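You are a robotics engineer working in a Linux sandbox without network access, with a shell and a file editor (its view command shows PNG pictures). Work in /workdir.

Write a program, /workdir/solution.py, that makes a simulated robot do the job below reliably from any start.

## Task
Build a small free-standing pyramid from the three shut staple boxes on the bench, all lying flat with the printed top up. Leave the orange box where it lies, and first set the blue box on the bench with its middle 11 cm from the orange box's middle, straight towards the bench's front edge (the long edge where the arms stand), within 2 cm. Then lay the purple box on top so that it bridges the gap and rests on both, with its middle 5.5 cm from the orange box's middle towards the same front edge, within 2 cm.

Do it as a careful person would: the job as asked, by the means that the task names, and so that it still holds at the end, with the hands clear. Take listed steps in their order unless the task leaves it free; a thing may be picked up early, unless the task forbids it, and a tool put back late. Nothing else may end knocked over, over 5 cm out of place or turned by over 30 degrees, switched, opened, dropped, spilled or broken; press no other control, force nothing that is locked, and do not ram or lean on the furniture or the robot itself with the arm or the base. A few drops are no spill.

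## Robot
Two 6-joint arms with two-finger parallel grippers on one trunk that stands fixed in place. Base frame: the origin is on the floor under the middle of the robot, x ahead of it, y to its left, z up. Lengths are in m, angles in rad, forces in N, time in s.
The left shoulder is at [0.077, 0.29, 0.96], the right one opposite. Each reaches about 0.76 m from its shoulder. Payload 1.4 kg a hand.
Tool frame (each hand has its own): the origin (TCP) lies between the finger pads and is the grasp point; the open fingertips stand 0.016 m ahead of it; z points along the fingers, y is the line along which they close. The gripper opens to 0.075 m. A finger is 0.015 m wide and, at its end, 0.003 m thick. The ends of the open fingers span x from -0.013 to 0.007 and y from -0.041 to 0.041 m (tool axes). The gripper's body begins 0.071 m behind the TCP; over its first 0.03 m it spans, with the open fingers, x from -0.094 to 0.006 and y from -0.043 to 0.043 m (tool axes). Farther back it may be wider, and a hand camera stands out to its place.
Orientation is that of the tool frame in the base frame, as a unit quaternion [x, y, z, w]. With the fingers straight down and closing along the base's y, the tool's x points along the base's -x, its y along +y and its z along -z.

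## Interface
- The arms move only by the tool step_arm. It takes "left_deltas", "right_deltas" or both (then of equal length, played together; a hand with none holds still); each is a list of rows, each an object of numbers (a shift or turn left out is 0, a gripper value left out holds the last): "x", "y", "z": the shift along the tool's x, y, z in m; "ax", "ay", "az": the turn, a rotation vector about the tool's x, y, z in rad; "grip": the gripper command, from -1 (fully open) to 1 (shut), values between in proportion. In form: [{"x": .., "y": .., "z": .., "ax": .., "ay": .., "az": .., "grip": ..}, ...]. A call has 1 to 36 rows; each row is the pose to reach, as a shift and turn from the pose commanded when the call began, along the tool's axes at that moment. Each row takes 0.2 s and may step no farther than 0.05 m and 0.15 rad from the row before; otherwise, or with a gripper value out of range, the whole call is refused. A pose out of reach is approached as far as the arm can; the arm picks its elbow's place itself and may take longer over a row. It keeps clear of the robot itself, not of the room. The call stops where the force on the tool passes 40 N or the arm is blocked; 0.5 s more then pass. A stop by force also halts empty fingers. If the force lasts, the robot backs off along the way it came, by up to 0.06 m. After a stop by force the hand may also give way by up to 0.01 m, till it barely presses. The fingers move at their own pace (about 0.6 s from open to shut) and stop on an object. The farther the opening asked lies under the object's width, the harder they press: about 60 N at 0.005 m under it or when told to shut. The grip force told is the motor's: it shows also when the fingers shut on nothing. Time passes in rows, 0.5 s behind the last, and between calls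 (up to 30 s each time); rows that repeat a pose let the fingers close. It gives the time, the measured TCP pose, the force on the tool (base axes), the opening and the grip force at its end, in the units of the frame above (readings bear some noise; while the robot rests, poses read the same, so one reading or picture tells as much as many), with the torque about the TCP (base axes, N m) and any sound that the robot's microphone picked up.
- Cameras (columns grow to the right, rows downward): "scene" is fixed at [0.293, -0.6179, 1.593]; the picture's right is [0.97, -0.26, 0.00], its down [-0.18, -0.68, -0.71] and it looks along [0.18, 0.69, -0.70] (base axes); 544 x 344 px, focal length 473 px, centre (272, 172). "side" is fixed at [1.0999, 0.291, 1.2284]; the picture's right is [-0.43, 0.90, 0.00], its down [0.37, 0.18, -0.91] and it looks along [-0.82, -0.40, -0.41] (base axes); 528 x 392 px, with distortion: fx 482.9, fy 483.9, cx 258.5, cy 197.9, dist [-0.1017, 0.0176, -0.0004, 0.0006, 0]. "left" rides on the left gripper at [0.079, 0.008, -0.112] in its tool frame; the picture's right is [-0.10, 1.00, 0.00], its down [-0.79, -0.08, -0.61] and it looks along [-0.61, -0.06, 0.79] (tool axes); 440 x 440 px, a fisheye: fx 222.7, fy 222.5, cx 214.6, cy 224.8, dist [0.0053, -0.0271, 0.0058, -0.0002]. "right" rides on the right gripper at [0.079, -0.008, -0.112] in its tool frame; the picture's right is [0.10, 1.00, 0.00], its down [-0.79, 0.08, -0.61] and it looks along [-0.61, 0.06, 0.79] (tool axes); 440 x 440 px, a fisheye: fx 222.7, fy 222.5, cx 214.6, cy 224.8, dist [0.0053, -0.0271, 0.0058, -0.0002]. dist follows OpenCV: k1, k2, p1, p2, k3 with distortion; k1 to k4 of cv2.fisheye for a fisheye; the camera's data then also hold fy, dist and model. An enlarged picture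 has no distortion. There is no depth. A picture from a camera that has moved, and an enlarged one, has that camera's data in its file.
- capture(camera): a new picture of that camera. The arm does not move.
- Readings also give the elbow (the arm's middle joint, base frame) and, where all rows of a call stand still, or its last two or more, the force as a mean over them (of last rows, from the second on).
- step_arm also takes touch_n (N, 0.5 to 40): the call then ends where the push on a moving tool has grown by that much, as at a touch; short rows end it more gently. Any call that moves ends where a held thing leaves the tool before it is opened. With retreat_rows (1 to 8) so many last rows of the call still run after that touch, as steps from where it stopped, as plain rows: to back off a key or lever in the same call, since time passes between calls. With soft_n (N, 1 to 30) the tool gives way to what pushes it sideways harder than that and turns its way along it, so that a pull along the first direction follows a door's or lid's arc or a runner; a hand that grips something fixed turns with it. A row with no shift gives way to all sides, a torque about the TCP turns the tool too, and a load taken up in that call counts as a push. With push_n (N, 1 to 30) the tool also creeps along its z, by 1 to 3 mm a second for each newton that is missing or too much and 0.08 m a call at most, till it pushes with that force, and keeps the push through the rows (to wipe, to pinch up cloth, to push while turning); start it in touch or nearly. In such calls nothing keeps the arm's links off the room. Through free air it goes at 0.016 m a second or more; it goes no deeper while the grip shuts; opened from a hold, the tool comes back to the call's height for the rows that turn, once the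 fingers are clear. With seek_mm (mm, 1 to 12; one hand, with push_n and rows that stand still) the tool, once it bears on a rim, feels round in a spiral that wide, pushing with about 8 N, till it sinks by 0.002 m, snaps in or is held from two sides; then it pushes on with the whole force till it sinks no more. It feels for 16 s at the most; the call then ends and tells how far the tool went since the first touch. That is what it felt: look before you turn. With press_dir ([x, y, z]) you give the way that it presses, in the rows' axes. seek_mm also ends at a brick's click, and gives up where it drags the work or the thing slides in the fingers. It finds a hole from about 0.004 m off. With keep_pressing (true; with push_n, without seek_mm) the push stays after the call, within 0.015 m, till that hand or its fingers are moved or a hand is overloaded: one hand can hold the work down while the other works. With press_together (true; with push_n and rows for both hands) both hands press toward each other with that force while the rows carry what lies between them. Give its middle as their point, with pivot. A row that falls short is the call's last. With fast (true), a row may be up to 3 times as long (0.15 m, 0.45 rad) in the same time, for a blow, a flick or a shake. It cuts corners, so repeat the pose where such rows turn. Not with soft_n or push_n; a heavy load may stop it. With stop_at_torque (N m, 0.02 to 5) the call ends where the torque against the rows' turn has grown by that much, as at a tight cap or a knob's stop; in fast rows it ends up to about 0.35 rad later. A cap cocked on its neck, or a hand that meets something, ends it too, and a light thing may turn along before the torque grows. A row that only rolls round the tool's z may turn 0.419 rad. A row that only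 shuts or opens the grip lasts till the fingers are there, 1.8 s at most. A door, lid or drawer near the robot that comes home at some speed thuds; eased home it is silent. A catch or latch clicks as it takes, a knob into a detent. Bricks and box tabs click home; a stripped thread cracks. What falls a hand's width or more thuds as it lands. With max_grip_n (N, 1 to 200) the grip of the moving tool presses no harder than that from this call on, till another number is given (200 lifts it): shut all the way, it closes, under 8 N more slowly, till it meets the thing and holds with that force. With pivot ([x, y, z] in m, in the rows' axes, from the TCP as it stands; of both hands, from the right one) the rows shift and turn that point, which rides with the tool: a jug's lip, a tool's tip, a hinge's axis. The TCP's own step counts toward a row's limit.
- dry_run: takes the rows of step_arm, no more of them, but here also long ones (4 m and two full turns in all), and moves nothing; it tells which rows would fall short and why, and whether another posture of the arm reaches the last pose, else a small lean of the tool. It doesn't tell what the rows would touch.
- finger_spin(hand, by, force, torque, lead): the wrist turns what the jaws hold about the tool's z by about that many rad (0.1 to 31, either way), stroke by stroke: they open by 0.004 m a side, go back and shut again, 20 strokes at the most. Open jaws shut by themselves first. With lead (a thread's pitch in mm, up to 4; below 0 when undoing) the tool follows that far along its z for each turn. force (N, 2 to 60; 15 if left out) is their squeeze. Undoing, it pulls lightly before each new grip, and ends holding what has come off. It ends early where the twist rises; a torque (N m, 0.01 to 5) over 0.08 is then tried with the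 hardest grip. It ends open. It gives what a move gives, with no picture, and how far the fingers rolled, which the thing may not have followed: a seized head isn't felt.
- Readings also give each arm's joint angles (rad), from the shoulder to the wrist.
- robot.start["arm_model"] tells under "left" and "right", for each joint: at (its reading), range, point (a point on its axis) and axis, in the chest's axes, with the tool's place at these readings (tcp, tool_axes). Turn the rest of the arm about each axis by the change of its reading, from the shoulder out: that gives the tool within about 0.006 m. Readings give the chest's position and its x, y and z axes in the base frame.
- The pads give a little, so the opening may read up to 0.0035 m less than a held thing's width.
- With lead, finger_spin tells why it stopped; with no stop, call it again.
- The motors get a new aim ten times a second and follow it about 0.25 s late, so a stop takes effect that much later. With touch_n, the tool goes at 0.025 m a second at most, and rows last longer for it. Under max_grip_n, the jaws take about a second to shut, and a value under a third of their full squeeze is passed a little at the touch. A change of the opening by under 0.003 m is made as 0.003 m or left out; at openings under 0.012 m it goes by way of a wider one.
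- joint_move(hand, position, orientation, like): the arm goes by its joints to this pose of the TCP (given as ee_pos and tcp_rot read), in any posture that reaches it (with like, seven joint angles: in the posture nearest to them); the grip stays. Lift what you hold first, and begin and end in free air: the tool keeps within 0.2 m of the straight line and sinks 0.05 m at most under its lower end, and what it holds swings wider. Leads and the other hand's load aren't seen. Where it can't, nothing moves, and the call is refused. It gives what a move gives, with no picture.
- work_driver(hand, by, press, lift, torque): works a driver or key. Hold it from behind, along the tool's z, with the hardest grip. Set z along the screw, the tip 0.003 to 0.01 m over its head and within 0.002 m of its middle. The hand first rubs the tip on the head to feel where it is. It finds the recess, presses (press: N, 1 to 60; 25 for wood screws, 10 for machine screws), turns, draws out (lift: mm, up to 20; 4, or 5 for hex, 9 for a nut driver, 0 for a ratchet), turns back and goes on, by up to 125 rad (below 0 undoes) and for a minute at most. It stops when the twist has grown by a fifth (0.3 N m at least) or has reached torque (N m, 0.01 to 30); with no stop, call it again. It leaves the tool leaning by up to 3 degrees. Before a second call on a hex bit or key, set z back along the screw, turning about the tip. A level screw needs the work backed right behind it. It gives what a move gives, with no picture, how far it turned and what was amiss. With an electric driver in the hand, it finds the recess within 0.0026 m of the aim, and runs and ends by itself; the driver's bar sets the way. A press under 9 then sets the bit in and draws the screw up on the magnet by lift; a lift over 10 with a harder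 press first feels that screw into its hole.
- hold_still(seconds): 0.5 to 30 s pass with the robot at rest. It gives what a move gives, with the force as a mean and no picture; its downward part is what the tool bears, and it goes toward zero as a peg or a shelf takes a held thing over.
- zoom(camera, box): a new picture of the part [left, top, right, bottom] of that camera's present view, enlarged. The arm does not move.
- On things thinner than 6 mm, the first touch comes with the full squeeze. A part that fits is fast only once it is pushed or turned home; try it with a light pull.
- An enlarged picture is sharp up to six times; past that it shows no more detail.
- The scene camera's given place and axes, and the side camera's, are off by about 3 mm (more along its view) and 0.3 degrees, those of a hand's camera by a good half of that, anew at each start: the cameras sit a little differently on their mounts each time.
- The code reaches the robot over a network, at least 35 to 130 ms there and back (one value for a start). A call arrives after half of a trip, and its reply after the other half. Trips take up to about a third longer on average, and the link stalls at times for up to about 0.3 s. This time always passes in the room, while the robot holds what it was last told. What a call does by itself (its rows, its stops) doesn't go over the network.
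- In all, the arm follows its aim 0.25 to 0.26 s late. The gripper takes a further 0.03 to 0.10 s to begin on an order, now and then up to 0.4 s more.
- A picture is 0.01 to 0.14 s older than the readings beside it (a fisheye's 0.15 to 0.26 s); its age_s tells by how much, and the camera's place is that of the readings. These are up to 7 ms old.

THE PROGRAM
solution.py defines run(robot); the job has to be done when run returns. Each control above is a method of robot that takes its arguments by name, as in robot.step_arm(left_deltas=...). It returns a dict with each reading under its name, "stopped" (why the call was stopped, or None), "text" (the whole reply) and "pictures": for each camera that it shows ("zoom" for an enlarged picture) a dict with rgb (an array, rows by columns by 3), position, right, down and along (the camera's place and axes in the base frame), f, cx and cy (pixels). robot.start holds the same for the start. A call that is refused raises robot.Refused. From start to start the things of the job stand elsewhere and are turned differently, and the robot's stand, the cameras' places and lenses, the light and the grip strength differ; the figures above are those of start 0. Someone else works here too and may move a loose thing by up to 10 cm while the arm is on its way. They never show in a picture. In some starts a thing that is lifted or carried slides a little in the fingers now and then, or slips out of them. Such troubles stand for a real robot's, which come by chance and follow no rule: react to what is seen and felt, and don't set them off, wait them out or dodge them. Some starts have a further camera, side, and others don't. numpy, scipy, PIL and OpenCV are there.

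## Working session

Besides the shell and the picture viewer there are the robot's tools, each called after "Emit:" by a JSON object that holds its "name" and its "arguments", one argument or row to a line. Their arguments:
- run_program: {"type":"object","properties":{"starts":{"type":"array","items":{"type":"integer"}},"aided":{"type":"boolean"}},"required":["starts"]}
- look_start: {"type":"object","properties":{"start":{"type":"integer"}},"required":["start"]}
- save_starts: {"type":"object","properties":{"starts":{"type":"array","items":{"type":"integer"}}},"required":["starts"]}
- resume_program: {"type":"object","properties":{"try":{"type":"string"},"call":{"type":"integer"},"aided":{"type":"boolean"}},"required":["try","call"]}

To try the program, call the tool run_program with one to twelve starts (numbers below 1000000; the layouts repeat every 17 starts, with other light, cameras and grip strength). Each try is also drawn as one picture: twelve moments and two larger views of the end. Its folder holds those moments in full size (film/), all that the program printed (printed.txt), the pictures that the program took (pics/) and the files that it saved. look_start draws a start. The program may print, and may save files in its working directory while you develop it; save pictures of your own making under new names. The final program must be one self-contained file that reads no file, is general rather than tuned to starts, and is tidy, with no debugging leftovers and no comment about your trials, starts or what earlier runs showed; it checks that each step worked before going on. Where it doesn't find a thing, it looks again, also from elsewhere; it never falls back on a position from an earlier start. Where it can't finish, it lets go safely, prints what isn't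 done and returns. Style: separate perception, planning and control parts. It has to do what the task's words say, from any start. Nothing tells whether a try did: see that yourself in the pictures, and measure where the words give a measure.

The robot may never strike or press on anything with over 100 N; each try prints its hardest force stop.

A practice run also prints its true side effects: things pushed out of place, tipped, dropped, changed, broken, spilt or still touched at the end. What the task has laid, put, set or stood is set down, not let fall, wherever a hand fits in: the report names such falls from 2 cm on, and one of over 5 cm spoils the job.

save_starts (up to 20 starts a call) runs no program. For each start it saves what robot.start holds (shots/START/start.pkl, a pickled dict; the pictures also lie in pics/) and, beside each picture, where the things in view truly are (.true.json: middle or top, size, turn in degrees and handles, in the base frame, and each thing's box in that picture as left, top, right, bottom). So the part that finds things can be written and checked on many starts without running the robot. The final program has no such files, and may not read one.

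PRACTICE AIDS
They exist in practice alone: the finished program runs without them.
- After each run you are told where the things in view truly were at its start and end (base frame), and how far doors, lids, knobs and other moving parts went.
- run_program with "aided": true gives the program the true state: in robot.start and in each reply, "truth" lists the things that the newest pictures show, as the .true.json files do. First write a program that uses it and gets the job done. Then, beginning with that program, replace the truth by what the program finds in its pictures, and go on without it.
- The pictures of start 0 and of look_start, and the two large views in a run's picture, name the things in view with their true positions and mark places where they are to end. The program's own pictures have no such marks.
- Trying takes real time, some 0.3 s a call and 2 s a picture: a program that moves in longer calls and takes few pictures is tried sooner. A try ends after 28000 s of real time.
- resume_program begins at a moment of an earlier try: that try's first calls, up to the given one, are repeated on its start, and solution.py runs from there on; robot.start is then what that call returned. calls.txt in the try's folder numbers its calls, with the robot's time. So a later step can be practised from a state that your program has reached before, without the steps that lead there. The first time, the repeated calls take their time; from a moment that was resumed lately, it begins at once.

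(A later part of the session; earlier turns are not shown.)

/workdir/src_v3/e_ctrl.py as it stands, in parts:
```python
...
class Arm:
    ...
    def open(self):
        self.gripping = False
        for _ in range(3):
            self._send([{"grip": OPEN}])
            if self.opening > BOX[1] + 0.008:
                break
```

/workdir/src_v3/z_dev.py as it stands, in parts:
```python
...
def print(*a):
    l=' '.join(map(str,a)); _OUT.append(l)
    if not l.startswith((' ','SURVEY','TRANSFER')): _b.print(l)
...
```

Emit:
{"name": "run_program", "arguments": {
  "starts": [2010,2011,2012,2013,2014,2015,2016,2017,2018,2019,2020,2025]
}}

```text
start 2010: the program ran to its end; ended at 99 s after 107 calls; force stops 0; side effects: none; picture: runs/027_start2010/film.png
truly, at the start (base frame, m): stock staple box middle [0.367, -0.278, 0.795], turned -90.0 degrees; main bench top [0.81, -0.51, 0.78], turned -90.0 degrees; stock staple box middle [0.408, 0.036, 0.795], turned -90.0 degrees; stock staple box flap middle [0.319, -0.278, 0.798], turned to -0.0 degrees (shut 0.0, open 90.0); stock staple box flap middle [0.36, 0.036, 0.798], turned to -0.0 degrees (shut 0.0, open 90.0); stock staple box flap middle [0.514, -0.143, 0.798], turned to -0.0 degrees (shut 0.0, open 90.0); stock staple box middle [0.562, -0.143, 0.795], turned -90.0 degrees
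truly, at the end (base frame, m): stock staple box middle [0.453, -0.142, 0.795], turned -90.0 degrees; main bench top [0.81, -0.51, 0.78], turned -90.0 degrees; stock staple box middle [0.508, -0.144, 0.825], turned -90.0 degrees; stock staple box flap middle [0.46, -0.144, 0.828], turned to -0.0 degrees (shut 0.0, open 90.0); stock staple box flap middle [0.514, -0.143, 0.798], turned to -0.0 degrees (shut 0.0, open 90.0); stock staple box middle [0.562, -0.143, 0.795], turned -90.0 degrees; stock staple box flap middle [0.405, -0.142, 0.798], turned to -0.0 degrees (shut 0.0, open 90.0); staple strip middle [0.713, -0.455, 0.783], turned 143.0 degrees; staple strip middle [0.679, -0.502, 0.783], turned 172.0 degrees; staple strip middle [0.685, -0.514, 0.788], turned -155.0 degrees
truly, parts that move: stock staple box flap turns from 0 (shut) to 90 (open) degrees: -0 at the start, -0 to -0 on the way, -0 at the end; stock staple box flap turns from 0 (shut) to 90 (open) degrees: -0 at the start, -0 to -0 on the way, -0 at the end; stock staple box flap turns from 0 (shut) to 90 (open) degrees: -0 at the start, -0 to -0 on the way, -0 at the end; stock staple box flap turns from 0 (shut) to 90 (open) degrees: -0 at the start, -0 to -0 on the way, -0 at the end; stock staple box flap turns from 0 (shut) to 90 (open) degrees: -0 at the start, -0 to -0 on the way, -0 at the end; stock staple box flap turns from 0 (shut) to 90 (open) degrees: -0 at the start, -0 to -0 on the way, -0 at the end; stock staple box flap turns from 0 (shut) to 90 (open) degrees: -0 at the start, -0 to -0 on the way, -0 at the end; stock staple box flap turns from 0 (shut) to 90 (open) degrees: -0 at the start, -0 to -0 on the way, -0 at the end
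Done: the blue box lies in front of the orange one, and the purple box bridges both.

start 2011: the program ran to its end; ended at 112 s after 111 calls; force stops 0; side effects: none; picture: runs/027_start2011/film.png
truly, at the start (base frame, m): stock staple box middle [0.323, -0.328, 0.795], turned -90.0 degrees; main bench top [0.71, -0.46, 0.78], turned -90.0 degrees; stock staple box middle [0.302, 0.198, 0.795], turned -90.0 degrees; stock staple box flap middle [0.41, 0.034, 0.798], turned to -0.0 degrees (shut 0.0, open 90.0); stock staple box flap middle [0.254, 0.198, 0.798], turned to -0.0 degrees (shut 0.0, open 90.0); stock staple box flap middle [0.275, -0.328, 0.798], turned to -0.0 degrees (shut 0.0, open 90.0); stock staple box middle [0.458, 0.034, 0.795], turned -90.0 degrees; staple strip middle [0.613, -0.405, 0.783], turned 143.0 degrees; staple strip middle [0.579, -0.452, 0.783], turned 172.0 degrees; staple strip middle [0.585, -0.464, 0.788], turned -155.0 degrees; staple strip middle [0.596, -0.475, 0.789], turned -153.0 degrees; staple strip middle [0.623, -0.463, 0.783], turned 172.0 degrees; staple strip middle [0.61, -0.485, 0.783], turned 177.0 degrees; staple strip middle [0.596, -0.509, 0.783], turned -174.0 degrees
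truly, at the end (base frame, m): stock staple box middle [0.35, 0.035, 0.795], turned -89.0 degrees; main bench top [0.71, -0.46, 0.78], turned -90.0 degrees; stock staple box middle [0.404, 0.032, 0.825], turned -90.0 degrees; stock staple box flap middle [0.356, 0.032, 0.828], turned to -0.0 degrees (shut 0.0, open 90.0); stock staple box middle [0.458, 0.034, 0.795], turned -90.0 degrees; stock staple box flap middle [0.302, 0.035, 0.798], turned to -0.0 degrees (shut 0.0, open 90.0); staple strip middle [0.613, -0.405, 0.783], turned 143.0 degrees; staple strip middle [0.579, -0.452, 0.783], turned 172.0 degrees; staple strip middle [0.585, -0.464, 0.788], turned -155.0 degrees; staple strip middle [0.596, -0.475, 0.789], turned -153.0 degrees; staple strip middle [0.623, -0.463, 0.783], turned 172.0 degrees; staple strip middle [0.61, -0.485, 0.783], turned 177.0 degrees; staple strip middle [0.596, -0.509, 0.783], turned -174.0 degrees; staple strip middle [0.608, -0.523, 0.787], turned -135.0 degrees
truly, parts that move: stock staple box flap turns from 0 (shut) to 90 (open) degrees: -0 at the start, -0 to -0 on the way, -0 at the end; stock staple box flap turns from 0 (shut) to 90 (open) degrees: -0 at the start, -0 to -0 on the way, -0 at the end; stock staple box flap turns from 0 (shut) to 90 (open) degrees: -0 at the start, -0 to -0 on the way, -0 at the end; magazine cover slides from 0 (shut) to 95 (open) mm: 0 at the start, 0 to 0 on the way, 0 at the end; stapler trigger turns from 0 (shut) to 17 (open) degrees: -0 at the start, -0 to -0 on the way, -0 at the end; orange stapler catch slides from 0 (shut) to 10 (open) mm: -0 at the start, -0 to -0 on the way, -0 at the end; stock staple box flap turns from 0 (shut) to 90 (open) degrees: -0 at the start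, -0 to -0 on the way, -0 at the end; stock staple box flap turns from 0 (shut) to 90 (open) degrees: -0 at the start, -0 to -0 on the way, -0 at the end
Done: the blue box lies in front of the orange one, and the purple box bridges both.

start 2012: the program ran to its end; ended at 124 s after 122 calls; force stops 0; side effects: none; picture: runs/027_start2012/film.png
truly, at the start (base frame, m): stock staple box middle [0.299, -0.348, 0.795], turned -90.0 degrees; main bench top [0.71, -0.46, 0.78], turned -90.0 degrees; stock staple box middle [0.302, 0.068, 0.795], turned -90.0 degrees; stock staple box flap middle [0.254, 0.068, 0.798], turned to -0.0 degrees (shut 0.0, open 90.0); stock staple box flap middle [0.251, -0.348, 0.798], turned to -0.0 degrees (shut 0.0, open 90.0); stock staple box middle [0.506, -0.148, 0.795], turned -90.0 degrees; staple strip middle [0.579, -0.452, 0.783], turned 172.0 degrees; staple strip middle [0.585, -0.463, 0.788], turned -155.0 degrees; staple strip middle [0.613, -0.405, 0.783], turned 143.0 degrees; staple strip middle [0.596, -0.475, 0.789], turned -153.0 degrees; staple strip middle [0.623, -0.463, 0.783], turned 172.0 degrees; staple strip middle [0.61, -0.485, 0.783], turned 177.0 degrees; staple strip middle [0.596, -0.508, 0.783], turned -174.0 degrees
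truly, at the end (base frame, m): stock staple box middle [0.398, -0.147, 0.795], turned -91.0 degrees; main bench top [0.71, -0.46, 0.78], turned -90.0 degrees; stock staple box middle [0.453, -0.147, 0.825], turned -90.0 degrees; stock staple box flap middle [0.405, -0.147, 0.828], turned to -0.0 degrees (shut 0.0, open 90.0); stock staple box middle [0.506, -0.148, 0.795], turned -90.0 degrees; stock staple box flap middle [0.349, -0.146, 0.798], turned to -0.0 degrees (shut 0.0, open 90.0); staple strip middle [0.613, -0.405, 0.783], turned 143.0 degrees; magazine cover middle [0.595, 0.507, 0.813], slid to 0.0 (shut 0.0, open 0.095); staple strip middle [0.579, -0.452, 0.783], turned 172.0 degrees; stapler trigger middle [0.629, 0.466, 0.803], turned to -0.0 degrees (shut 0.0, open 17.0); staple strip middle [0.585, -0.463, 0.788], turned -155.0 degrees; staple strip middle [0.596, -0.475, 0.789], turned -153.0 degrees; air stapler middle [0.646, 0.515, 0.803], turned 88.0 degrees; staple strip middle [0.623, -0.463, 0.783], turned 172.0 degrees; staple strip middle [0.61, -0.485, 0.783], turned 177.0 degrees; orange stapler catch middle [0.621, 0.583, 0.816], slid to -0.0 (shut 0.0, open 0.01)
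truly, parts that move: stock staple box flap turns from 0 (shut) to 90 (open) degrees: -0 at the start, -0 to -0 on the way, -0 at the end; stock staple box flap turns from 0 (shut) to 90 (open) degrees: -0 at the start, -0 to -0 on the way, -0 at the end; stock staple box flap turns from 0 (shut) to 90 (open) degrees: -0 at the start, -0 to 0.5 on the way, 0.5 at the end; stock staple box flap turns from 0 (shut) to 90 (open) degrees: -0 at the start, -0 to -0 on the way, -0 at the end; stock staple box flap turns from 0 (shut) to 90 (open) degrees: -0 at the start, -0 to -0 on the way, -0 at the end; stock staple box flap turns from 0 (shut) to 90 (open) degrees: -0 at the start, -0 to -0 on the way, -0 at the end; stock staple box flap turns from 0 (shut) to 90 (open) degrees: -0 at the start, -0 to -0 on the way, -0 at the end; stock staple box flap turns from 0 (shut) to 90 (open) degrees: 0 at the start, 0 to 0 on the way, 0 at the end
Done: the blue box lies in front of the orange one, and the purple box bridges both.

start 2013: the program ran to its end; ended at 112 s after 119 calls; force stops 0; side effects: none; picture: runs/027_start2013/film.png
truly, at the start (base frame, m): stock staple box middle [0.398, -0.318, 0.795], turned -90.0 degrees; main bench top [0.76, -0.46, 0.78], turned -90.0 degrees; stock staple box middle [0.356, 0.161, 0.795], turned -90.0 degrees; stock staple box flap middle [0.35, -0.318, 0.798], turned to -0.0 degrees (shut 0.0, open 90.0); stock staple box flap middle [0.308, 0.161, 0.798], turned to -0.0 degrees (shut 0.0, open 90.0); stock staple box flap middle [0.488, -0.074, 0.798], turned to -0.0 degrees (shut 0.0, open 90.0); stock staple box middle [0.536, -0.074, 0.795], turned -90.0 degrees; staple strip middle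 [0.629, -0.452, 0.783], turned 172.0 degrees; staple strip middle [0.663, -0.405, 0.783], turned 143.0 degrees; staple strip middle [0.635, -0.464, 0.788], turned -155.0 degrees; staple strip middle [0.646, -0.475, 0.789], turned -153.0 degrees
truly, at the end (base frame, m): stock staple box middle [0.425, -0.075, 0.795], turned -89.0 degrees; main bench top [0.76, -0.46, 0.78], turned -90.0 degrees; stock staple box middle [0.479, -0.077, 0.825], turned -90.0 degrees; stock staple box flap middle [0.431, -0.077, 0.828], turned to -0.0 degrees (shut 0.0, open 90.0); stock staple box flap middle [0.377, -0.076, 0.798], turned to -0.0 degrees (shut 0.0, open 90.0); stock staple box middle [0.536, -0.074, 0.795], turned -90.0 degrees; staple strip middle [0.629, -0.452, 0.783], turned 172.0 degrees; staple strip middle [0.635, -0.464, 0.788], turned -155.0 degrees; staple strip middle [0.663, -0.405, 0.783], turned 143.0 degrees; staple strip middle [0.646, -0.475, 0.789], turned -153.0 degrees; staple strip middle [0.66, -0.485, 0.783], turned 177.0 degrees; staple strip middle [0.673, -0.463, 0.783], turned 172.0 degrees; staple strip middle [0.646, -0.509, 0.783], turned -174.0 degrees; staple strip middle [0.658, -0.523, 0.787], turned -135.0 degrees
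truly, parts that move: stock staple box flap turns from 0 (shut) to 90 (open) degrees: -0 at the start, -0 to -0 on the way, -0 at the end; stock staple box flap turns from 0 (shut) to 90 (open) degrees: -0 at the start, -0 to -0 on the way, -0 at the end; stock staple box flap turns from 0 (shut) to 90 (open) degrees: -0 at the start, -0 to -0 on the way, -0 at the end; stock staple box flap turns from 0 (shut) to 90 (open) degrees: -0 at the start, -0 to -0 on the way, -0 at the end; stock staple box flap turns from 0 (shut) to 90 (open) degrees: -0 at the start, -0 to -0 on the way, -0 at the end; stock staple box flap turns from 0 (shut) to 90 (open) degrees: -0 at the start, -0 to -0 on the way, -0 at the end; stock staple box flap turns from 0 (shut) to 90 (open) degrees: -0 at the start, -0 to -0 on the way, -0 at the end; stock staple box flap turns from 0 (shut) to 90 (open) degrees: -0 at the start, -0 to -0 on the way, -0 at the end
Done: the blue box lies in front of the orange one, and the purple box bridges both.

start 2014: the program ran to its end; ended at 101 s after 105 calls; force stops 0; side effects: none; picture: runs/027_start2014/film.png
truly, at the start (base frame, m): stock staple box middle [0.414, 0.052, 0.795], turned -90.0 degrees; main bench top [0.76, -0.41, 0.78], turned -90.0 degrees; stock staple box middle [0.404, 0.512, 0.795], turned -90.0 degrees; stock staple box flap middle [0.474, 0.32, 0.798], turned to -0.0 degrees (shut 0.0, open 90.0); stock staple box flap middle [0.356, 0.512, 0.798], turned to -0.0 degrees (shut 0.0, open 90.0); stock staple box middle [0.522, 0.32, 0.795], turned -90.0 degrees; stock staple box flap middle [0.366, 0.052, 0.798], turned to -0.0 degrees (shut 0.0, open 90.0); staple strip middle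 [0.629, -0.402, 0.783], turned 172.0 degrees; staple strip middle [0.635, -0.414, 0.788], turned -155.0 degrees; staple strip middle [0.646, -0.425, 0.789], turned -153.0 degrees; staple strip middle [0.663, -0.355, 0.783], turned 143.0 degrees; staple strip middle [0.646, -0.459, 0.783], turned -174.0 degrees; staple strip middle [0.66, -0.435, 0.783], turned 177.0 degrees; staple strip middle [0.658, -0.473, 0.787], turned -135.0 degrees; staple strip middle [0.673, -0.413, 0.783], turned 172.0 degrees; seat wadding middle [0.279, -0.729, 0.841], its own corners [[0.355, -0.58, 0.852], [0.181, -0.85, 0.854], [0.181, -0.907, 0.829], [0.392, -0.561, 0.829]], 86% lying open
truly, at the end (base frame, m): stock staple box middle [0.415, 0.322, 0.795], turned -90.0 degrees; main bench top [0.76, -0.41, 0.78], turned -90.0 degrees; stock staple box middle [0.468, 0.319, 0.825], turned -91.0 degrees; stock staple box flap middle [0.42, 0.32, 0.828], turned to -0.0 degrees (shut 0.0, open 90.0); stock staple box middle [0.522, 0.32, 0.795], turned -90.0 degrees; stock staple box flap middle [0.367, 0.322, 0.798], turned to -0.0 degrees (shut 0.0, open 90.0); stapler trigger middle [0.679, 0.516, 0.803], turned to -0.0 degrees (shut 0.0, open 17.0); magazine cover middle [0.645, 0.557, 0.813], slid to 0.0 (shut 0.0, open 0.095); air stapler middle [0.696, 0.565, 0.803], turned 88.0 degrees; orange stapler catch middle [0.671, 0.633, 0.816], slid to -0.0 (shut 0.0, open 0.01)
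truly, parts that move: stock staple box flap turns from 0 (shut) to 90 (open) degrees: -0 at the start, -0 to -0 on the way, -0 at the end; stock staple box flap turns from 0 (shut) to 90 (open) degrees: -0 at the start, -0 to -0 on the way, -0 at the end; stock staple box flap turns from 0 (shut) to 90 (open) degrees: -0 at the start, -0 to -0 on the way, -0 at the end; magazine cover slides from 0 (shut) to 95 (open) mm: 0 at the start, 0 to 0 on the way, 0 at the end; stapler trigger turns from 0 (shut) to 17 (open) degrees: -0 at the start, -0 to -0 on the way, -0 at the end; stock staple box flap turns from 0 (shut) to 90 (open) degrees: -0 at the start, -0 to -0 on the way, -0 at the end; stock staple box flap turns from 0 (shut) to 90 (open) degrees: -0 at the start, -0 to -0 on the way, -0 at the end; stock staple box flap turns from 0 (shut) to 90 (open) degrees: -0 at the start, -0 to -0 on the way, -0 at the end
Done: the blue box lies in front of the orange one, and the purple box bridges both.

start 2015: the program ran to its end; ended at 106 s after 117 calls; force stops 0; side effects: none; picture: runs/027_start2015/film.png
truly, at the start (base frame, m): stock staple box middle [0.37, -0.212, 0.795], turned -90.0 degrees; main bench top [0.76, -0.46, 0.78], turned -90.0 degrees; stock staple box middle [0.332, 0.292, 0.795], turned -90.0 degrees; stock staple box flap middle [0.284, 0.292, 0.798], turned to -0.0 degrees (shut 0.0, open 90.0); stock staple box flap middle [0.496, 0.11, 0.798], turned to -0.0 degrees (shut 0.0, open 90.0); stock staple box flap middle [0.322, -0.212, 0.798], turned to -0.0 degrees (shut 0.0, open 90.0); stock staple box middle [0.544, 0.11, 0.795], turned -90.0 degrees; seat wadding middle [0.279, -0.779, 0.841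], its own corners [[0.355, -0.63, 0.852], [0.181, -0.9, 0.854], [0.181, -0.957, 0.829], [0.392, -0.611, 0.829]], 86% lying open; staple strip middle [0.629, -0.452, 0.783], turned 172.0 degrees; staple strip middle [0.635, -0.464, 0.788], turned -155.0 degrees; staple strip middle [0.646, -0.475, 0.789], turned -153.0 degrees; staple strip middle [0.646, -0.509, 0.783], turned -174.0 degrees; staple strip middle [0.663, -0.405, 0.783], turned 143.0 degrees; staple strip middle [0.66, -0.485, 0.783], turned 177.0 degrees; staple strip middle [0.658, -0.523, 0.787], turned -135.0 degrees; staple strip middle [0.673, -0.463, 0.783], turned 172.0 degrees
truly, at the end (base frame, m): stock staple box middle [0.435, 0.111, 0.795], turned -90.0 degrees; main bench top [0.76, -0.46, 0.78], turned -90.0 degrees; stock staple box middle [0.491, 0.108, 0.825], turned -91.0 degrees; stock staple box flap middle [0.443, 0.109, 0.828], turned to -0.0 degrees (shut 0.0, open 90.0); stock staple box flap middle [0.387, 0.111, 0.798], turned to -0.0 degrees (shut 0.0, open 90.0); stock staple box middle [0.544, 0.11, 0.795], turned -90.0 degrees; stapler trigger middle [0.679, 0.466, 0.803], turned to -0.0 degrees (shut 0.0, open 17.0)
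truly, parts that move: stock staple box flap turns from 0 (shut) to 90 (open) degrees: -0 at the start, -0 to -0 on the way, -0 at the end; stock staple box flap turns from 0 (shut) to 90 (open) degrees: -0 at the start, -0 to -0 on the way, -0 at the end; stock staple box flap turns from 0 (shut) to 90 (open) degrees: -0 at the start, -0 to -0 on the way, -0 at the end; magazine cover slides from 0 (shut) to 95 (open) mm: 0 at the start, 0 to 0 on the way, 0 at the end; stapler trigger turns from 0 (shut) to 17 (open) degrees: -0 at the start, -0 to -0 on the way, -0 at the end; orange stapler catch slides from 0 (shut) to 10 (open) mm: -0 at the start, -0 to -0 on the way, -0 at the end; stock staple box flap turns from 0 (shut) to 90 (open) degrees: -0 at the start, -0 to -0 on the way, -0 at the end; stock staple box flap turns from 0 (shut) to 90 (open) degrees: -0 at the start, -0 to -0 on the way, -0 at the end
Done: the blue box lies in front of the orange one, and the purple box bridges both.

start 2016: the program ran to its end; ended at 108 s after 115 calls; force stops 0; side effects: none; picture: runs/027_start2016/film.png
truly, at the start (base frame, m): stock staple box middle [0.441, -0.21, 0.795], turned -90.0 degrees; stock staple box middle [0.416, 0.261, 0.795], turned -90.0 degrees; stock staple box flap middle [0.368, 0.261, 0.798], turned to -0.0 degrees (shut 0.0, open 90.0); stock staple box flap middle [0.393, -0.21, 0.798], turned to -0.0 degrees (shut 0.0, open 90.0); stock staple box flap middle [0.572, 0.074, 0.798], turned to -0.0 degrees (shut 0.0, open 90.0); stock staple box middle [0.62, 0.074, 0.795], turned -90.0 degrees
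truly, at the end (base frame, m): stock staple box middle [0.51, 0.074, 0.795], turned -89.0 degrees; main bench top [0.76, -0.46, 0.78], turned -90.0 degrees; stock staple box middle [0.564, 0.071, 0.825], turned -90.0 degrees; stock staple box flap middle [0.516, 0.071, 0.828], turned to -0.0 degrees (shut 0.0, open 90.0); stock staple box flap middle [0.462, 0.074, 0.798], turned to -0.0 degrees (shut 0.0, open 90.0); stock staple box middle [0.62, 0.074, 0.795], turned -90.0 degrees; stapler trigger middle [0.679, 0.466, 0.803], turned to -0.0 degrees (shut 0.0, open 17.0)
truly, parts that move: stock staple box flap turns from 0 (shut) to 90 (open) degrees: -0 at the start, -0 to -0 on the way, -0 at the end; stock staple box flap turns from 0 (shut) to 90 (open) degrees: -0 at the start, -0 to -0 on the way, -0 at the end; stock staple box flap turns from 0 (shut) to 90 (open) degrees: -0 at the start, -0 to -0 on the way, -0 at the end; magazine cover slides from 0 (shut) to 95 (open) mm: 0 at the start, 0 to 0 on the way, 0 at the end; stapler trigger turns from 0 (shut) to 17 (open) degrees: -0 at the start, -0 to -0 on the way, -0 at the end; stock staple box flap turns from 0 (shut) to 90 (open) degrees: -0 at the start, -0 to -0 on the way, -0 at the end; stock staple box flap turns from 0 (shut) to 90 (open) degrees: -0 at the start, -0 to -0 on the way, -0 at the end; stock staple box flap turns from 0 (shut) to 90 (open) degrees: -0 at the start, -0 to -0 on the way, -0 at the end
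Done: the blue box lies in front of the orange one, and the purple box bridges both.

start 2017: the program ran to its end; ended at 115 s after 119 calls; force stops 0; side effects: none; picture: runs/027_start2017/film.png
truly, at the start (base frame, m): stock staple box middle [0.424, -0.297, 0.795], turned -90.0 degrees; main bench top [0.81, -0.41, 0.78], turned -90.0 degrees; stock staple box middle [0.451, 0.149, 0.795], turned -90.0 degrees; stock staple box flap middle [0.403, 0.149, 0.798], turned to -0.0 degrees (shut 0.0, open 90.0); stock staple box flap middle [0.376, -0.297, 0.798], turned to -0.0 degrees (shut 0.0, open 90.0); seat wadding middle [0.329, -0.729, 0.841], its own corners [[0.405, -0.58, 0.852], [0.231, -0.85, 0.854], [0.231, -0.907, 0.829], [0.442, -0.561, 0.829]], 86% lying open; stock staple box flap middle [0.58, 0.007, 0.798], turned to -0.0 degrees (shut 0.0, open 90.0); stock staple box middle [0.628, 0.007, 0.795], turned -90.0 degrees
truly, at the end (base frame, m): stock staple box middle [0.517, 0.005, 0.795], turned -89.0 degrees; main bench top [0.81, -0.41, 0.78], turned -90.0 degrees; stock staple box middle [0.574, 0.006, 0.825], turned -90.0 degrees; stock staple box flap middle [0.526, 0.006, 0.828], turned to -0.0 degrees (shut 0.0, open 90.0); stock staple box flap middle [0.469, 0.005, 0.798], turned to -0.0 degrees (shut 0.0, open 90.0); stock staple box middle [0.628, 0.007, 0.795], turned -90.0 degrees; staple strip middle [0.679, -0.402, 0.783], turned 172.0 degrees; staple strip middle [0.685, -0.414, 0.788], turned -155.0 degrees; staple strip middle [0.713, -0.355, 0.783], turned 143.0 degrees; staple strip middle [0.696, -0.425, 0.789], turned -153.0 degrees; staple strip middle [0.71, -0.435, 0.783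], turned 177.0 degrees; staple strip middle [0.696, -0.459, 0.783], turned -174.0 degrees; staple strip middle [0.723, -0.413, 0.783], turned 172.0 degrees; staple strip middle [0.708, -0.473, 0.787], turned -135.0 degrees
truly, parts that move: stock staple box flap turns from 0 (shut) to 90 (open) degrees: -0 at the start, -0 to -0 on the way, -0 at the end; stock staple box flap turns from 0 (shut) to 90 (open) degrees: -0 at the start, -0 to -0 on the way, -0 at the end; stock staple box flap turns from 0 (shut) to 90 (open) degrees: -0 at the start, -0 to -0 on the way, -0 at the end; stock staple box flap turns from 0 (shut) to 90 (open) degrees: -0 at the start, -0 to -0 on the way, -0 at the end; stock staple box flap turns from 0 (shut) to 90 (open) degrees: -0 at the start, -0 to -0 on the way, -0 at the end; stock staple box flap turns from 0 (shut) to 90 (open) degrees: -0 at the start, -0 to -0 on the way, -0 at the end; stock staple box flap turns from 0 (shut) to 90 (open) degrees: -0 at the start, -0 to -0 on the way, -0 at the end; stock staple box flap turns from 0 (shut) to 90 (open) degrees: -0 at the start, -0 to -0 on the way, -0 at the end
Done: the blue box lies in front of the orange one, and the purple box bridges both.

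start 2018: the program ran to its end; ended at 125 s after 135 calls; force stops 0; side effects: none; picture: runs/027_start2018/film.png
truly, at the start (base frame, m): stock staple box middle [0.358, -0.188, 0.795], turned -90.0 degrees; stock staple box middle [0.32, 0.08, 0.795], turned -90.0 degrees; stock staple box flap middle [0.31, -0.188, 0.798], turned to -0.0 degrees (shut 0.0, open 90.0); stock staple box flap middle [0.272, 0.08, 0.798], turned to -0.0 degrees (shut 0.0, open 90.0); stock staple box flap middle [0.546, 0.006, 0.798], turned to -0.0 degrees (shut 0.0, open 90.0); stock staple box middle [0.594, 0.006, 0.795], turned -90.0 degrees
truly, at the end (base frame, m): stock staple box middle [0.484, 0.005, 0.795], turned -89.0 degrees; main bench top [0.76, -0.46, 0.78], turned -90.0 degrees; stock staple box middle [0.54, 0.006, 0.825], turned -90.0 degrees; stock staple box flap middle [0.492, 0.006, 0.828], turned to -0.0 degrees (shut 0.0, open 90.0); stock staple box flap middle [0.546, 0.006, 0.798], turned to -0.0 degrees (shut 0.0, open 90.0); stock staple box flap middle [0.436, 0.005, 0.798], turned to -0.0 degrees (shut 0.0, open 90.0); stock staple box middle [0.594, 0.006, 0.795], turned -90.0 degrees; staple strip middle [0.663, -0.405, 0.783], turned 143.0 degrees; staple strip middle [0.629, -0.452, 0.783], turned 172.0 degrees; staple strip middle [0.635, -0.464, 0.788], turned -155.0 degrees; staple strip middle [0.646, -0.475, 0.789], turned -153.0 degrees; staple strip middle [0.673, -0.463, 0.783], turned 172.0 degrees; staple strip middle [0.66, -0.485, 0.783], turned 177.0 degrees; staple strip middle [0.646, -0.509, 0.783], turned -174.0 degrees
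truly, parts that move: stock staple box flap turns from 0 (shut) to 90 (open) degrees: -0 at the start, -0 to -0 on the way, -0 at the end; stock staple box flap turns from 0 (shut) to 90 (open) degrees: -0 at the start, -0 to -0 on the way, -0 at the end; stock staple box flap turns from 0 (shut) to 90 (open) degrees: -0 at the start, -0 to -0 on the way, -0 at the end; magazine cover slides from 0 (shut) to 95 (open) mm: 0 at the start, 0 to 0 on the way, 0 at the end; stapler trigger turns from 0 (shut) to 17 (open) degrees: -0 at the start, -0 to -0 on the way, -0 at the end; orange stapler catch slides from 0 (shut) to 10 (open) mm: -0 at the start, -0 to -0 on the way, -0 at the end; stock staple box flap turns from 0 (shut) to 90 (open) degrees: -0 at the start, -0 to -0 on the way, -0 at the end; stock staple box flap turns from 0 (shut) to 90 (open) degrees: -0 at the start, -0 to -0 on the way, -0 at the end
Done: the blue box lies in front of the orange one, and the purple box bridges both.

start 2019: the program ran to its end; ended at 113 s after 118 calls; force stops 0; side effects: none; picture: runs/027_start2019/film.png
truly, at the start (base frame, m): stock staple box middle [0.373, -0.189, 0.795], turned -90.0 degrees; main bench top [0.71, -0.46, 0.78], turned -90.0 degrees; stock staple box middle [0.348, 0.341, 0.795], turned -90.0 degrees; stock staple box flap middle [0.325, -0.189, 0.798], turned to -0.0 degrees (shut 0.0, open 90.0); stock staple box flap middle [0.3, 0.341, 0.798], turned to -0.0 degrees (shut 0.0, open 90.0); stock staple box flap middle [0.518, 0.118, 0.798], turned to -0.0 degrees (shut 0.0, open 90.0); stock staple box middle [0.566, 0.118, 0.795], turned -90.0 degrees; magazine cover middle [0.595, 0.507, 0.813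], slid to 0.0 (shut 0.0, open 0.095); stapler trigger middle [0.629, 0.466, 0.803], turned to -0.0 degrees (shut 0.0, open 17.0)
truly, at the end (base frame, m): stock staple box middle [0.456, 0.12, 0.795], turned -89.0 degrees; main bench top [0.71, -0.46, 0.78], turned -90.0 degrees; stock staple box middle [0.512, 0.116, 0.825], turned -91.0 degrees; stock staple box flap middle [0.464, 0.117, 0.828], turned to -0.0 degrees (shut 0.0, open 90.0); stock staple box flap middle [0.407, 0.119, 0.798], turned to -0.0 degrees (shut 0.0, open 90.0); stock staple box middle [0.566, 0.118, 0.795], turned -90.0 degrees; stapler trigger middle [0.629, 0.466, 0.803], turned to -0.0 degrees (shut 0.0, open 17.0); air stapler middle [0.646, 0.515, 0.803], turned 88.0 degrees; staple strip middle [0.613, -0.405, 0.783], turned 143.0 degrees; magazine cover middle [0.595, 0.507, 0.813], slid to 0.0 (shut 0.0, open 0.095); staple strip middle [0.579, -0.452, 0.783], turned 172.0 degrees; staple strip middle [0.585, -0.464, 0.788], turned -155.0 degrees
truly, parts that move: stock staple box flap turns from 0 (shut) to 90 (open) degrees: -0 at the start, -0 to -0 on the way, -0 at the end; stock staple box flap turns from 0 (shut) to 90 (open) degrees: -0 at the start, -0 to -0 on the way, -0 at the end; stock staple box flap turns from 0 (shut) to 90 (open) degrees: -0 at the start, -0 to -0 on the way, 0 at the end; magazine cover slides from 0 (shut) to 95 (open) mm: 0 at the start, 0 to 0 on the way, 0 at the end; stapler trigger turns from 0 (shut) to 17 (open) degrees: -0 at the start, -0 to -0 on the way, -0 at the end; orange stapler catch slides from 0 (shut) to 10 (open) mm: -0 at the start, -0 to -0 on the way, -0 at the end; stock staple box flap turns from 0 (shut) to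 90 (open) degrees: -0 at the start, -0 to -0 on the way, -0 at the end; stock staple box flap turns from 0 (shut) to 90 (open) degrees: -0 at the start, -0 to -0 on the way, -0 at the end
Done: the blue box lies in front of the orange one, and the purple box bridges both.

start 2020: the program ran to its end; ended at 111 s after 113 calls; force stops 0; side effects: none; picture: runs/027_start2020/film.png
truly, at the start (base frame, m): stock staple box middle [0.504, -0.184, 0.795], turned -90.0 degrees; main bench top [0.76, -0.46, 0.78], turned -90.0 degrees; stock staple box middle [0.466, 0.152, 0.795], turned -90.0 degrees; stock staple box flap middle [0.418, 0.152, 0.798], turned to -0.0 degrees (shut 0.0, open 90.0); seat wadding middle [0.279, -0.779, 0.841], its own corners [[0.355, -0.63, 0.852], [0.181, -0.9, 0.854], [0.181, -0.957, 0.829], [0.392, -0.611, 0.829]], 86% lying open; stock staple box flap middle [0.566, -0.047, 0.798], turned to -0.0 degrees (shut 0.0, open 90.0); stock staple box flap middle [0.456, -0.184, 0.798], turned to -0.0 degrees (shut 0.0, open 90.0); stock staple box middle [0.614, -0.047, 0.795], turned -90.0 degrees; staple strip middle [0.629, -0.452, 0.783], turned 172.0 degrees; staple strip middle [0.635, -0.464, 0.788], turned -155.0 degrees; staple strip middle [0.646, -0.475, 0.789], turned -153.0 degrees; staple strip middle [0.646, -0.509, 0.783], turned -174.0 degrees; staple strip middle [0.658, -0.523, 0.787], turned -135.0 degrees
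truly, at the end (base frame, m): stock staple box middle [0.506, -0.047, 0.795], turned -89.0 degrees; main bench top [0.76, -0.46, 0.78], turned -90.0 degrees; stock staple box middle [0.558, -0.047, 0.825], turned -89.0 degrees; stock staple box flap middle [0.509, -0.048, 0.828], turned to -0.0 degrees (shut 0.0, open 90.0); stock staple box flap middle [0.458, -0.048, 0.798], turned to -0.0 degrees (shut 0.0, open 90.0); stock staple box flap middle [0.566, -0.047, 0.798], turned to 0.0 degrees (shut 0.0, open 90.0); stock staple box middle [0.614, -0.047, 0.795], turned -90.0 degrees; staple strip middle [0.629, -0.452, 0.783], turned 172.0 degrees; staple strip middle [0.635, -0.464, 0.788], turned -155.0 degrees; staple strip middle [0.663, -0.405, 0.783], turned 143.0 degrees; staple strip middle [0.646, -0.475, 0.789], turned -153.0 degrees; staple strip middle [0.673, -0.463, 0.783], turned 172.0 degrees; staple strip middle [0.66, -0.485, 0.783], turned 177.0 degrees; staple strip middle [0.646, -0.509, 0.783], turned -174.0 degrees
truly, parts that move: stock staple box flap turns from 0 (shut) to 90 (open) degrees: -0 at the start, -0 to -0 on the way, -0 at the end; stock staple box flap turns from 0 (shut) to 90 (open) degrees: -0 at the start, -0 to -0 on the way, -0 at the end; stock staple box flap turns from 0 (shut) to 90 (open) degrees: -0 at the start, -0 to -0 on the way, -0 at the end; magazine cover slides from 0 (shut) to 95 (open) mm: 0 at the start, 0 to 0 on the way, 0 at the end; stapler trigger turns from 0 (shut) to 17 (open) degrees: -0 at the start, -0 to -0 on the way, -0 at the end; stock staple box flap turns from 0 (shut) to 90 (open) degrees: -0 at the start, -0 to -0 on the way, -0 at the end; stock staple box flap turns from 0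 (shut) to 90 (open) degrees: -0 at the start, -0 to -0 on the way, -0 at the end; stock staple box flap turns from 0 (shut) to 90 (open) degrees: -0 at the start, -0 to -0 on the way, -0 at the end
Done: the blue box lies in front of the orange one, and the purple box bridges both.

start 2025: the program ran to its end; ended at 111 s after 114 calls; force stops 0; side effects: none; picture: runs/027_start2025/film.png
truly, at the start (base frame, m): stock staple box middle [0.583, -0.371, 0.795], turned -90.0 degrees; main bench top [0.76, -0.51, 0.78], turned -90.0 degrees; stock staple box middle [0.566, 0.11, 0.795], turned -90.0 degrees; stock staple box flap middle [0.518, 0.11, 0.798], turned to -0.0 degrees (shut 0.0, open 90.0); stock staple box flap middle [0.535, -0.371, 0.798], turned to -0.0 degrees (shut 0.0, open 90.0); seat wadding middle [0.279, -0.829, 0.841], its own corners [[0.355, -0.68, 0.852], [0.181, -0.95, 0.854], [0.181, -1.007, 0.829], [0.392, -0.661, 0.829]], 86% lying open; stock staple box flap middle [0.636, 0.011, 0.798], turned to -0.0 degrees (shut 0.0, open 90.0); staple strip middle [0.629, -0.502, 0.783], turned 172.0 degrees; staple strip middle [0.635, -0.514, 0.788], turned -155.0 degrees; stock staple box middle [0.684, 0.011, 0.795], turned -90.0 degrees; staple strip middle [0.646, -0.525, 0.789], turned -153.0 degrees; staple strip middle [0.646, -0.559, 0.783], turned -174.0 degrees
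truly, at the end (base frame, m): stock staple box middle [0.575, 0.009, 0.795], turned -89.0 degrees; main bench top [0.76, -0.51, 0.78], turned -90.0 degrees; stock staple box middle [0.631, 0.008, 0.825], turned -89.0 degrees; stock staple box flap middle [0.583, 0.007, 0.828], turned to -0.0 degrees (shut 0.0, open 90.0); stock staple box flap middle [0.527, 0.008, 0.798], turned to -0.0 degrees (shut 0.0, open 90.0); stock staple box flap middle [0.636, 0.011, 0.798], turned to -0.0 degrees (shut 0.0, open 90.0); stock staple box middle [0.684, 0.011, 0.795], turned -90.0 degrees; staple strip middle [0.663, -0.455, 0.783], turned 143.0 degrees; staple strip middle [0.629, -0.502, 0.783], turned 172.0 degrees; staple strip middle [0.635, -0.514, 0.788], turned -155.0 degrees; staple strip middle [0.646, -0.525, 0.789], turned -153.0 degrees; staple strip middle [0.673, -0.513, 0.783], turned 172.0 degrees
truly, parts that move: stock staple box flap turns from 0 (shut) to 90 (open) degrees: -0 at the start, -0 to -0 on the way, -0 at the end; stock staple box flap turns from 0 (shut) to 90 (open) degrees: -0 at the start, -0 to -0 on the way, -0 at the end; stock staple box flap turns from 0 (shut) to 90 (open) degrees: -0 at the start, -0 to -0 on the way, -0 at the end; magazine cover slides from 0 (shut) to 95 (open) mm: 0 at the start, 0 to 0 on the way, 0 at the end; stapler trigger turns from 0 (shut) to 17 (open) degrees: -0 at the start, -0 to -0 on the way, -0 at the end; orange stapler catch slides from 0 (shut) to 10 (open) mm: -0 at the start, -0 to -0 on the way, -0 at the end; stock staple box flap turns from 0 (shut) to 90 (open) degrees: -0 at the start, -0 to -0 on the way, -0 at the end; stock staple box flap turns from 0 (shut) to 90 (open) degrees: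 -0 at the start, -0 to -0 on the way, -0 at the end
Done: the blue box lies in front of the orange one, and the purple box bridges both.
```

View /workdir/runs/027_start2025/film.png

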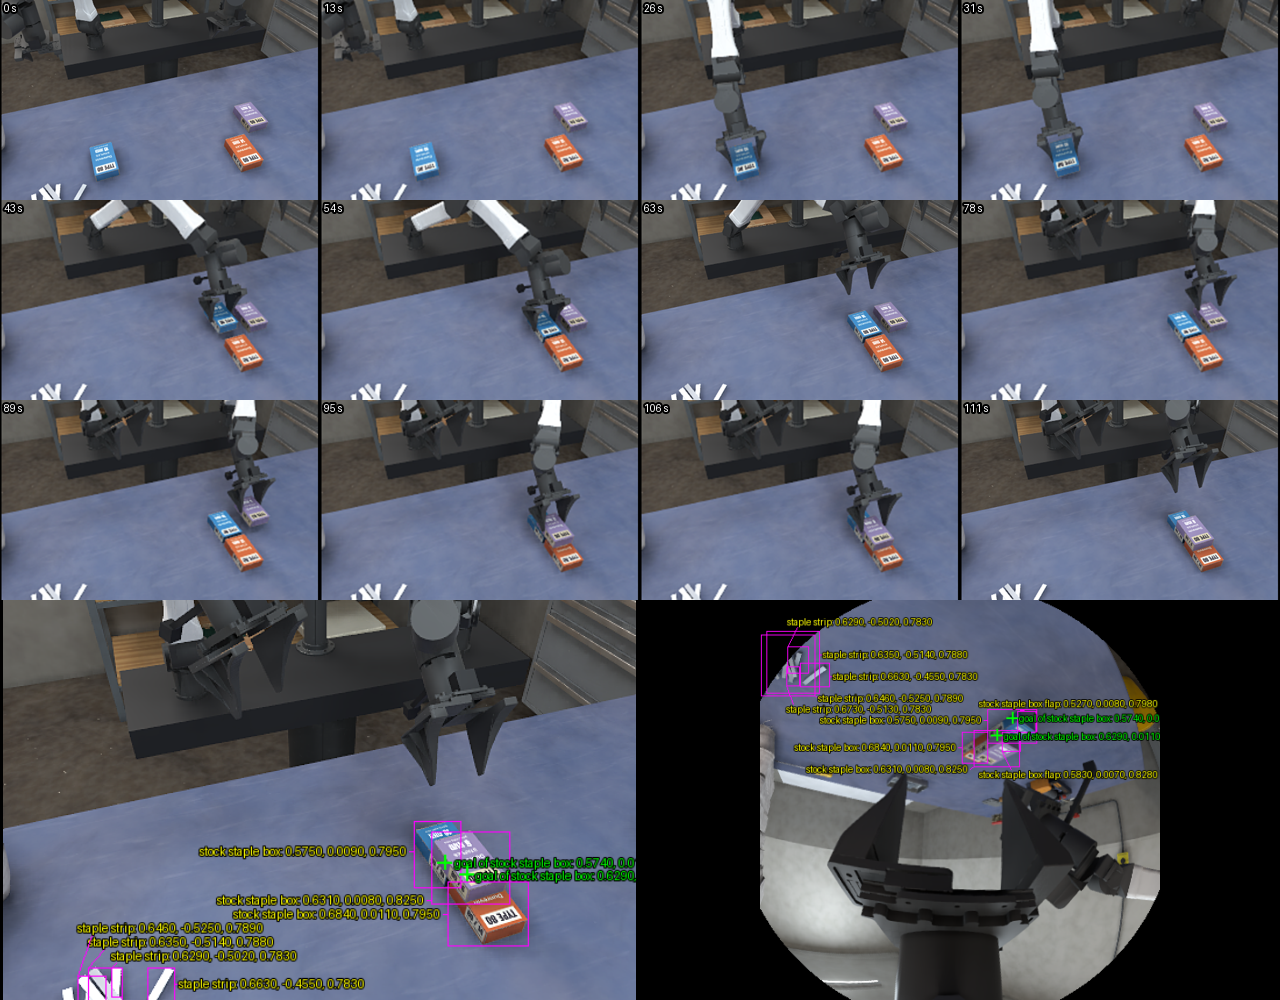

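```bash
cd /workdir && ls runs/027_start2012 runs/027_start2012/film && for d in runs/027_*; do echo "$d: $(cat $d/printed.txt | tr '\n' '|')"; done; python3 -c "
from PIL import Image
print(Image.open('runs/027_start2012/film.png').size)"
```

```text
runs/027_start2012:
calls.txt
film
film.png
pics
printed.txt
solution.py

runs/027_start2012/film:
00_0s.png
01_11s.png
02_22s.png
03_35s.png
04_46s.png
05_58s.png
06_73s.png
07_84s.png
08_98s.png
09_110s.png
10_123s.png
11_124s.png
runs/027_start2010: Done: the blue box lies in front of the orange one, and the purple box bridges both.|
runs/027_start2011: Done: the blue box lies in front of the orange one, and the purple box bridges both.|
runs/027_start2012: Done: the blue box lies in front of the orange one, and the purple box bridges both.|
runs/027_start2013: Done: the blue box lies in front of the orange one, and the purple box bridges both.|
runs/027_start2014: Done: the blue box lies in front of the orange one, and the purple box bridges both.|
runs/027_start2015: Done: the blue box lies in front of the orange one, and the purple box bridges both.|
runs/027_start2016: Done: the blue box lies in front of the orange one, and the purple box bridges both.|
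runs/027_start2017: Done: the blue box lies in front of the orange one, and the purple box bridges both.|
runs/027_start2018: Done: the blue box lies in front of the orange one, and the purple box bridges both.|
runs/027_start2019: Done: the blue box lies in front of the orange one, and the purple box bridges both.|
runs/027_start2020: Done: the blue box lies in front of the orange one, and the purple box bridges both.|
runs/027_start2025: Done: the blue box lies in front of the orange one, and the purple box bridges both.|
(1280, 1000)
```

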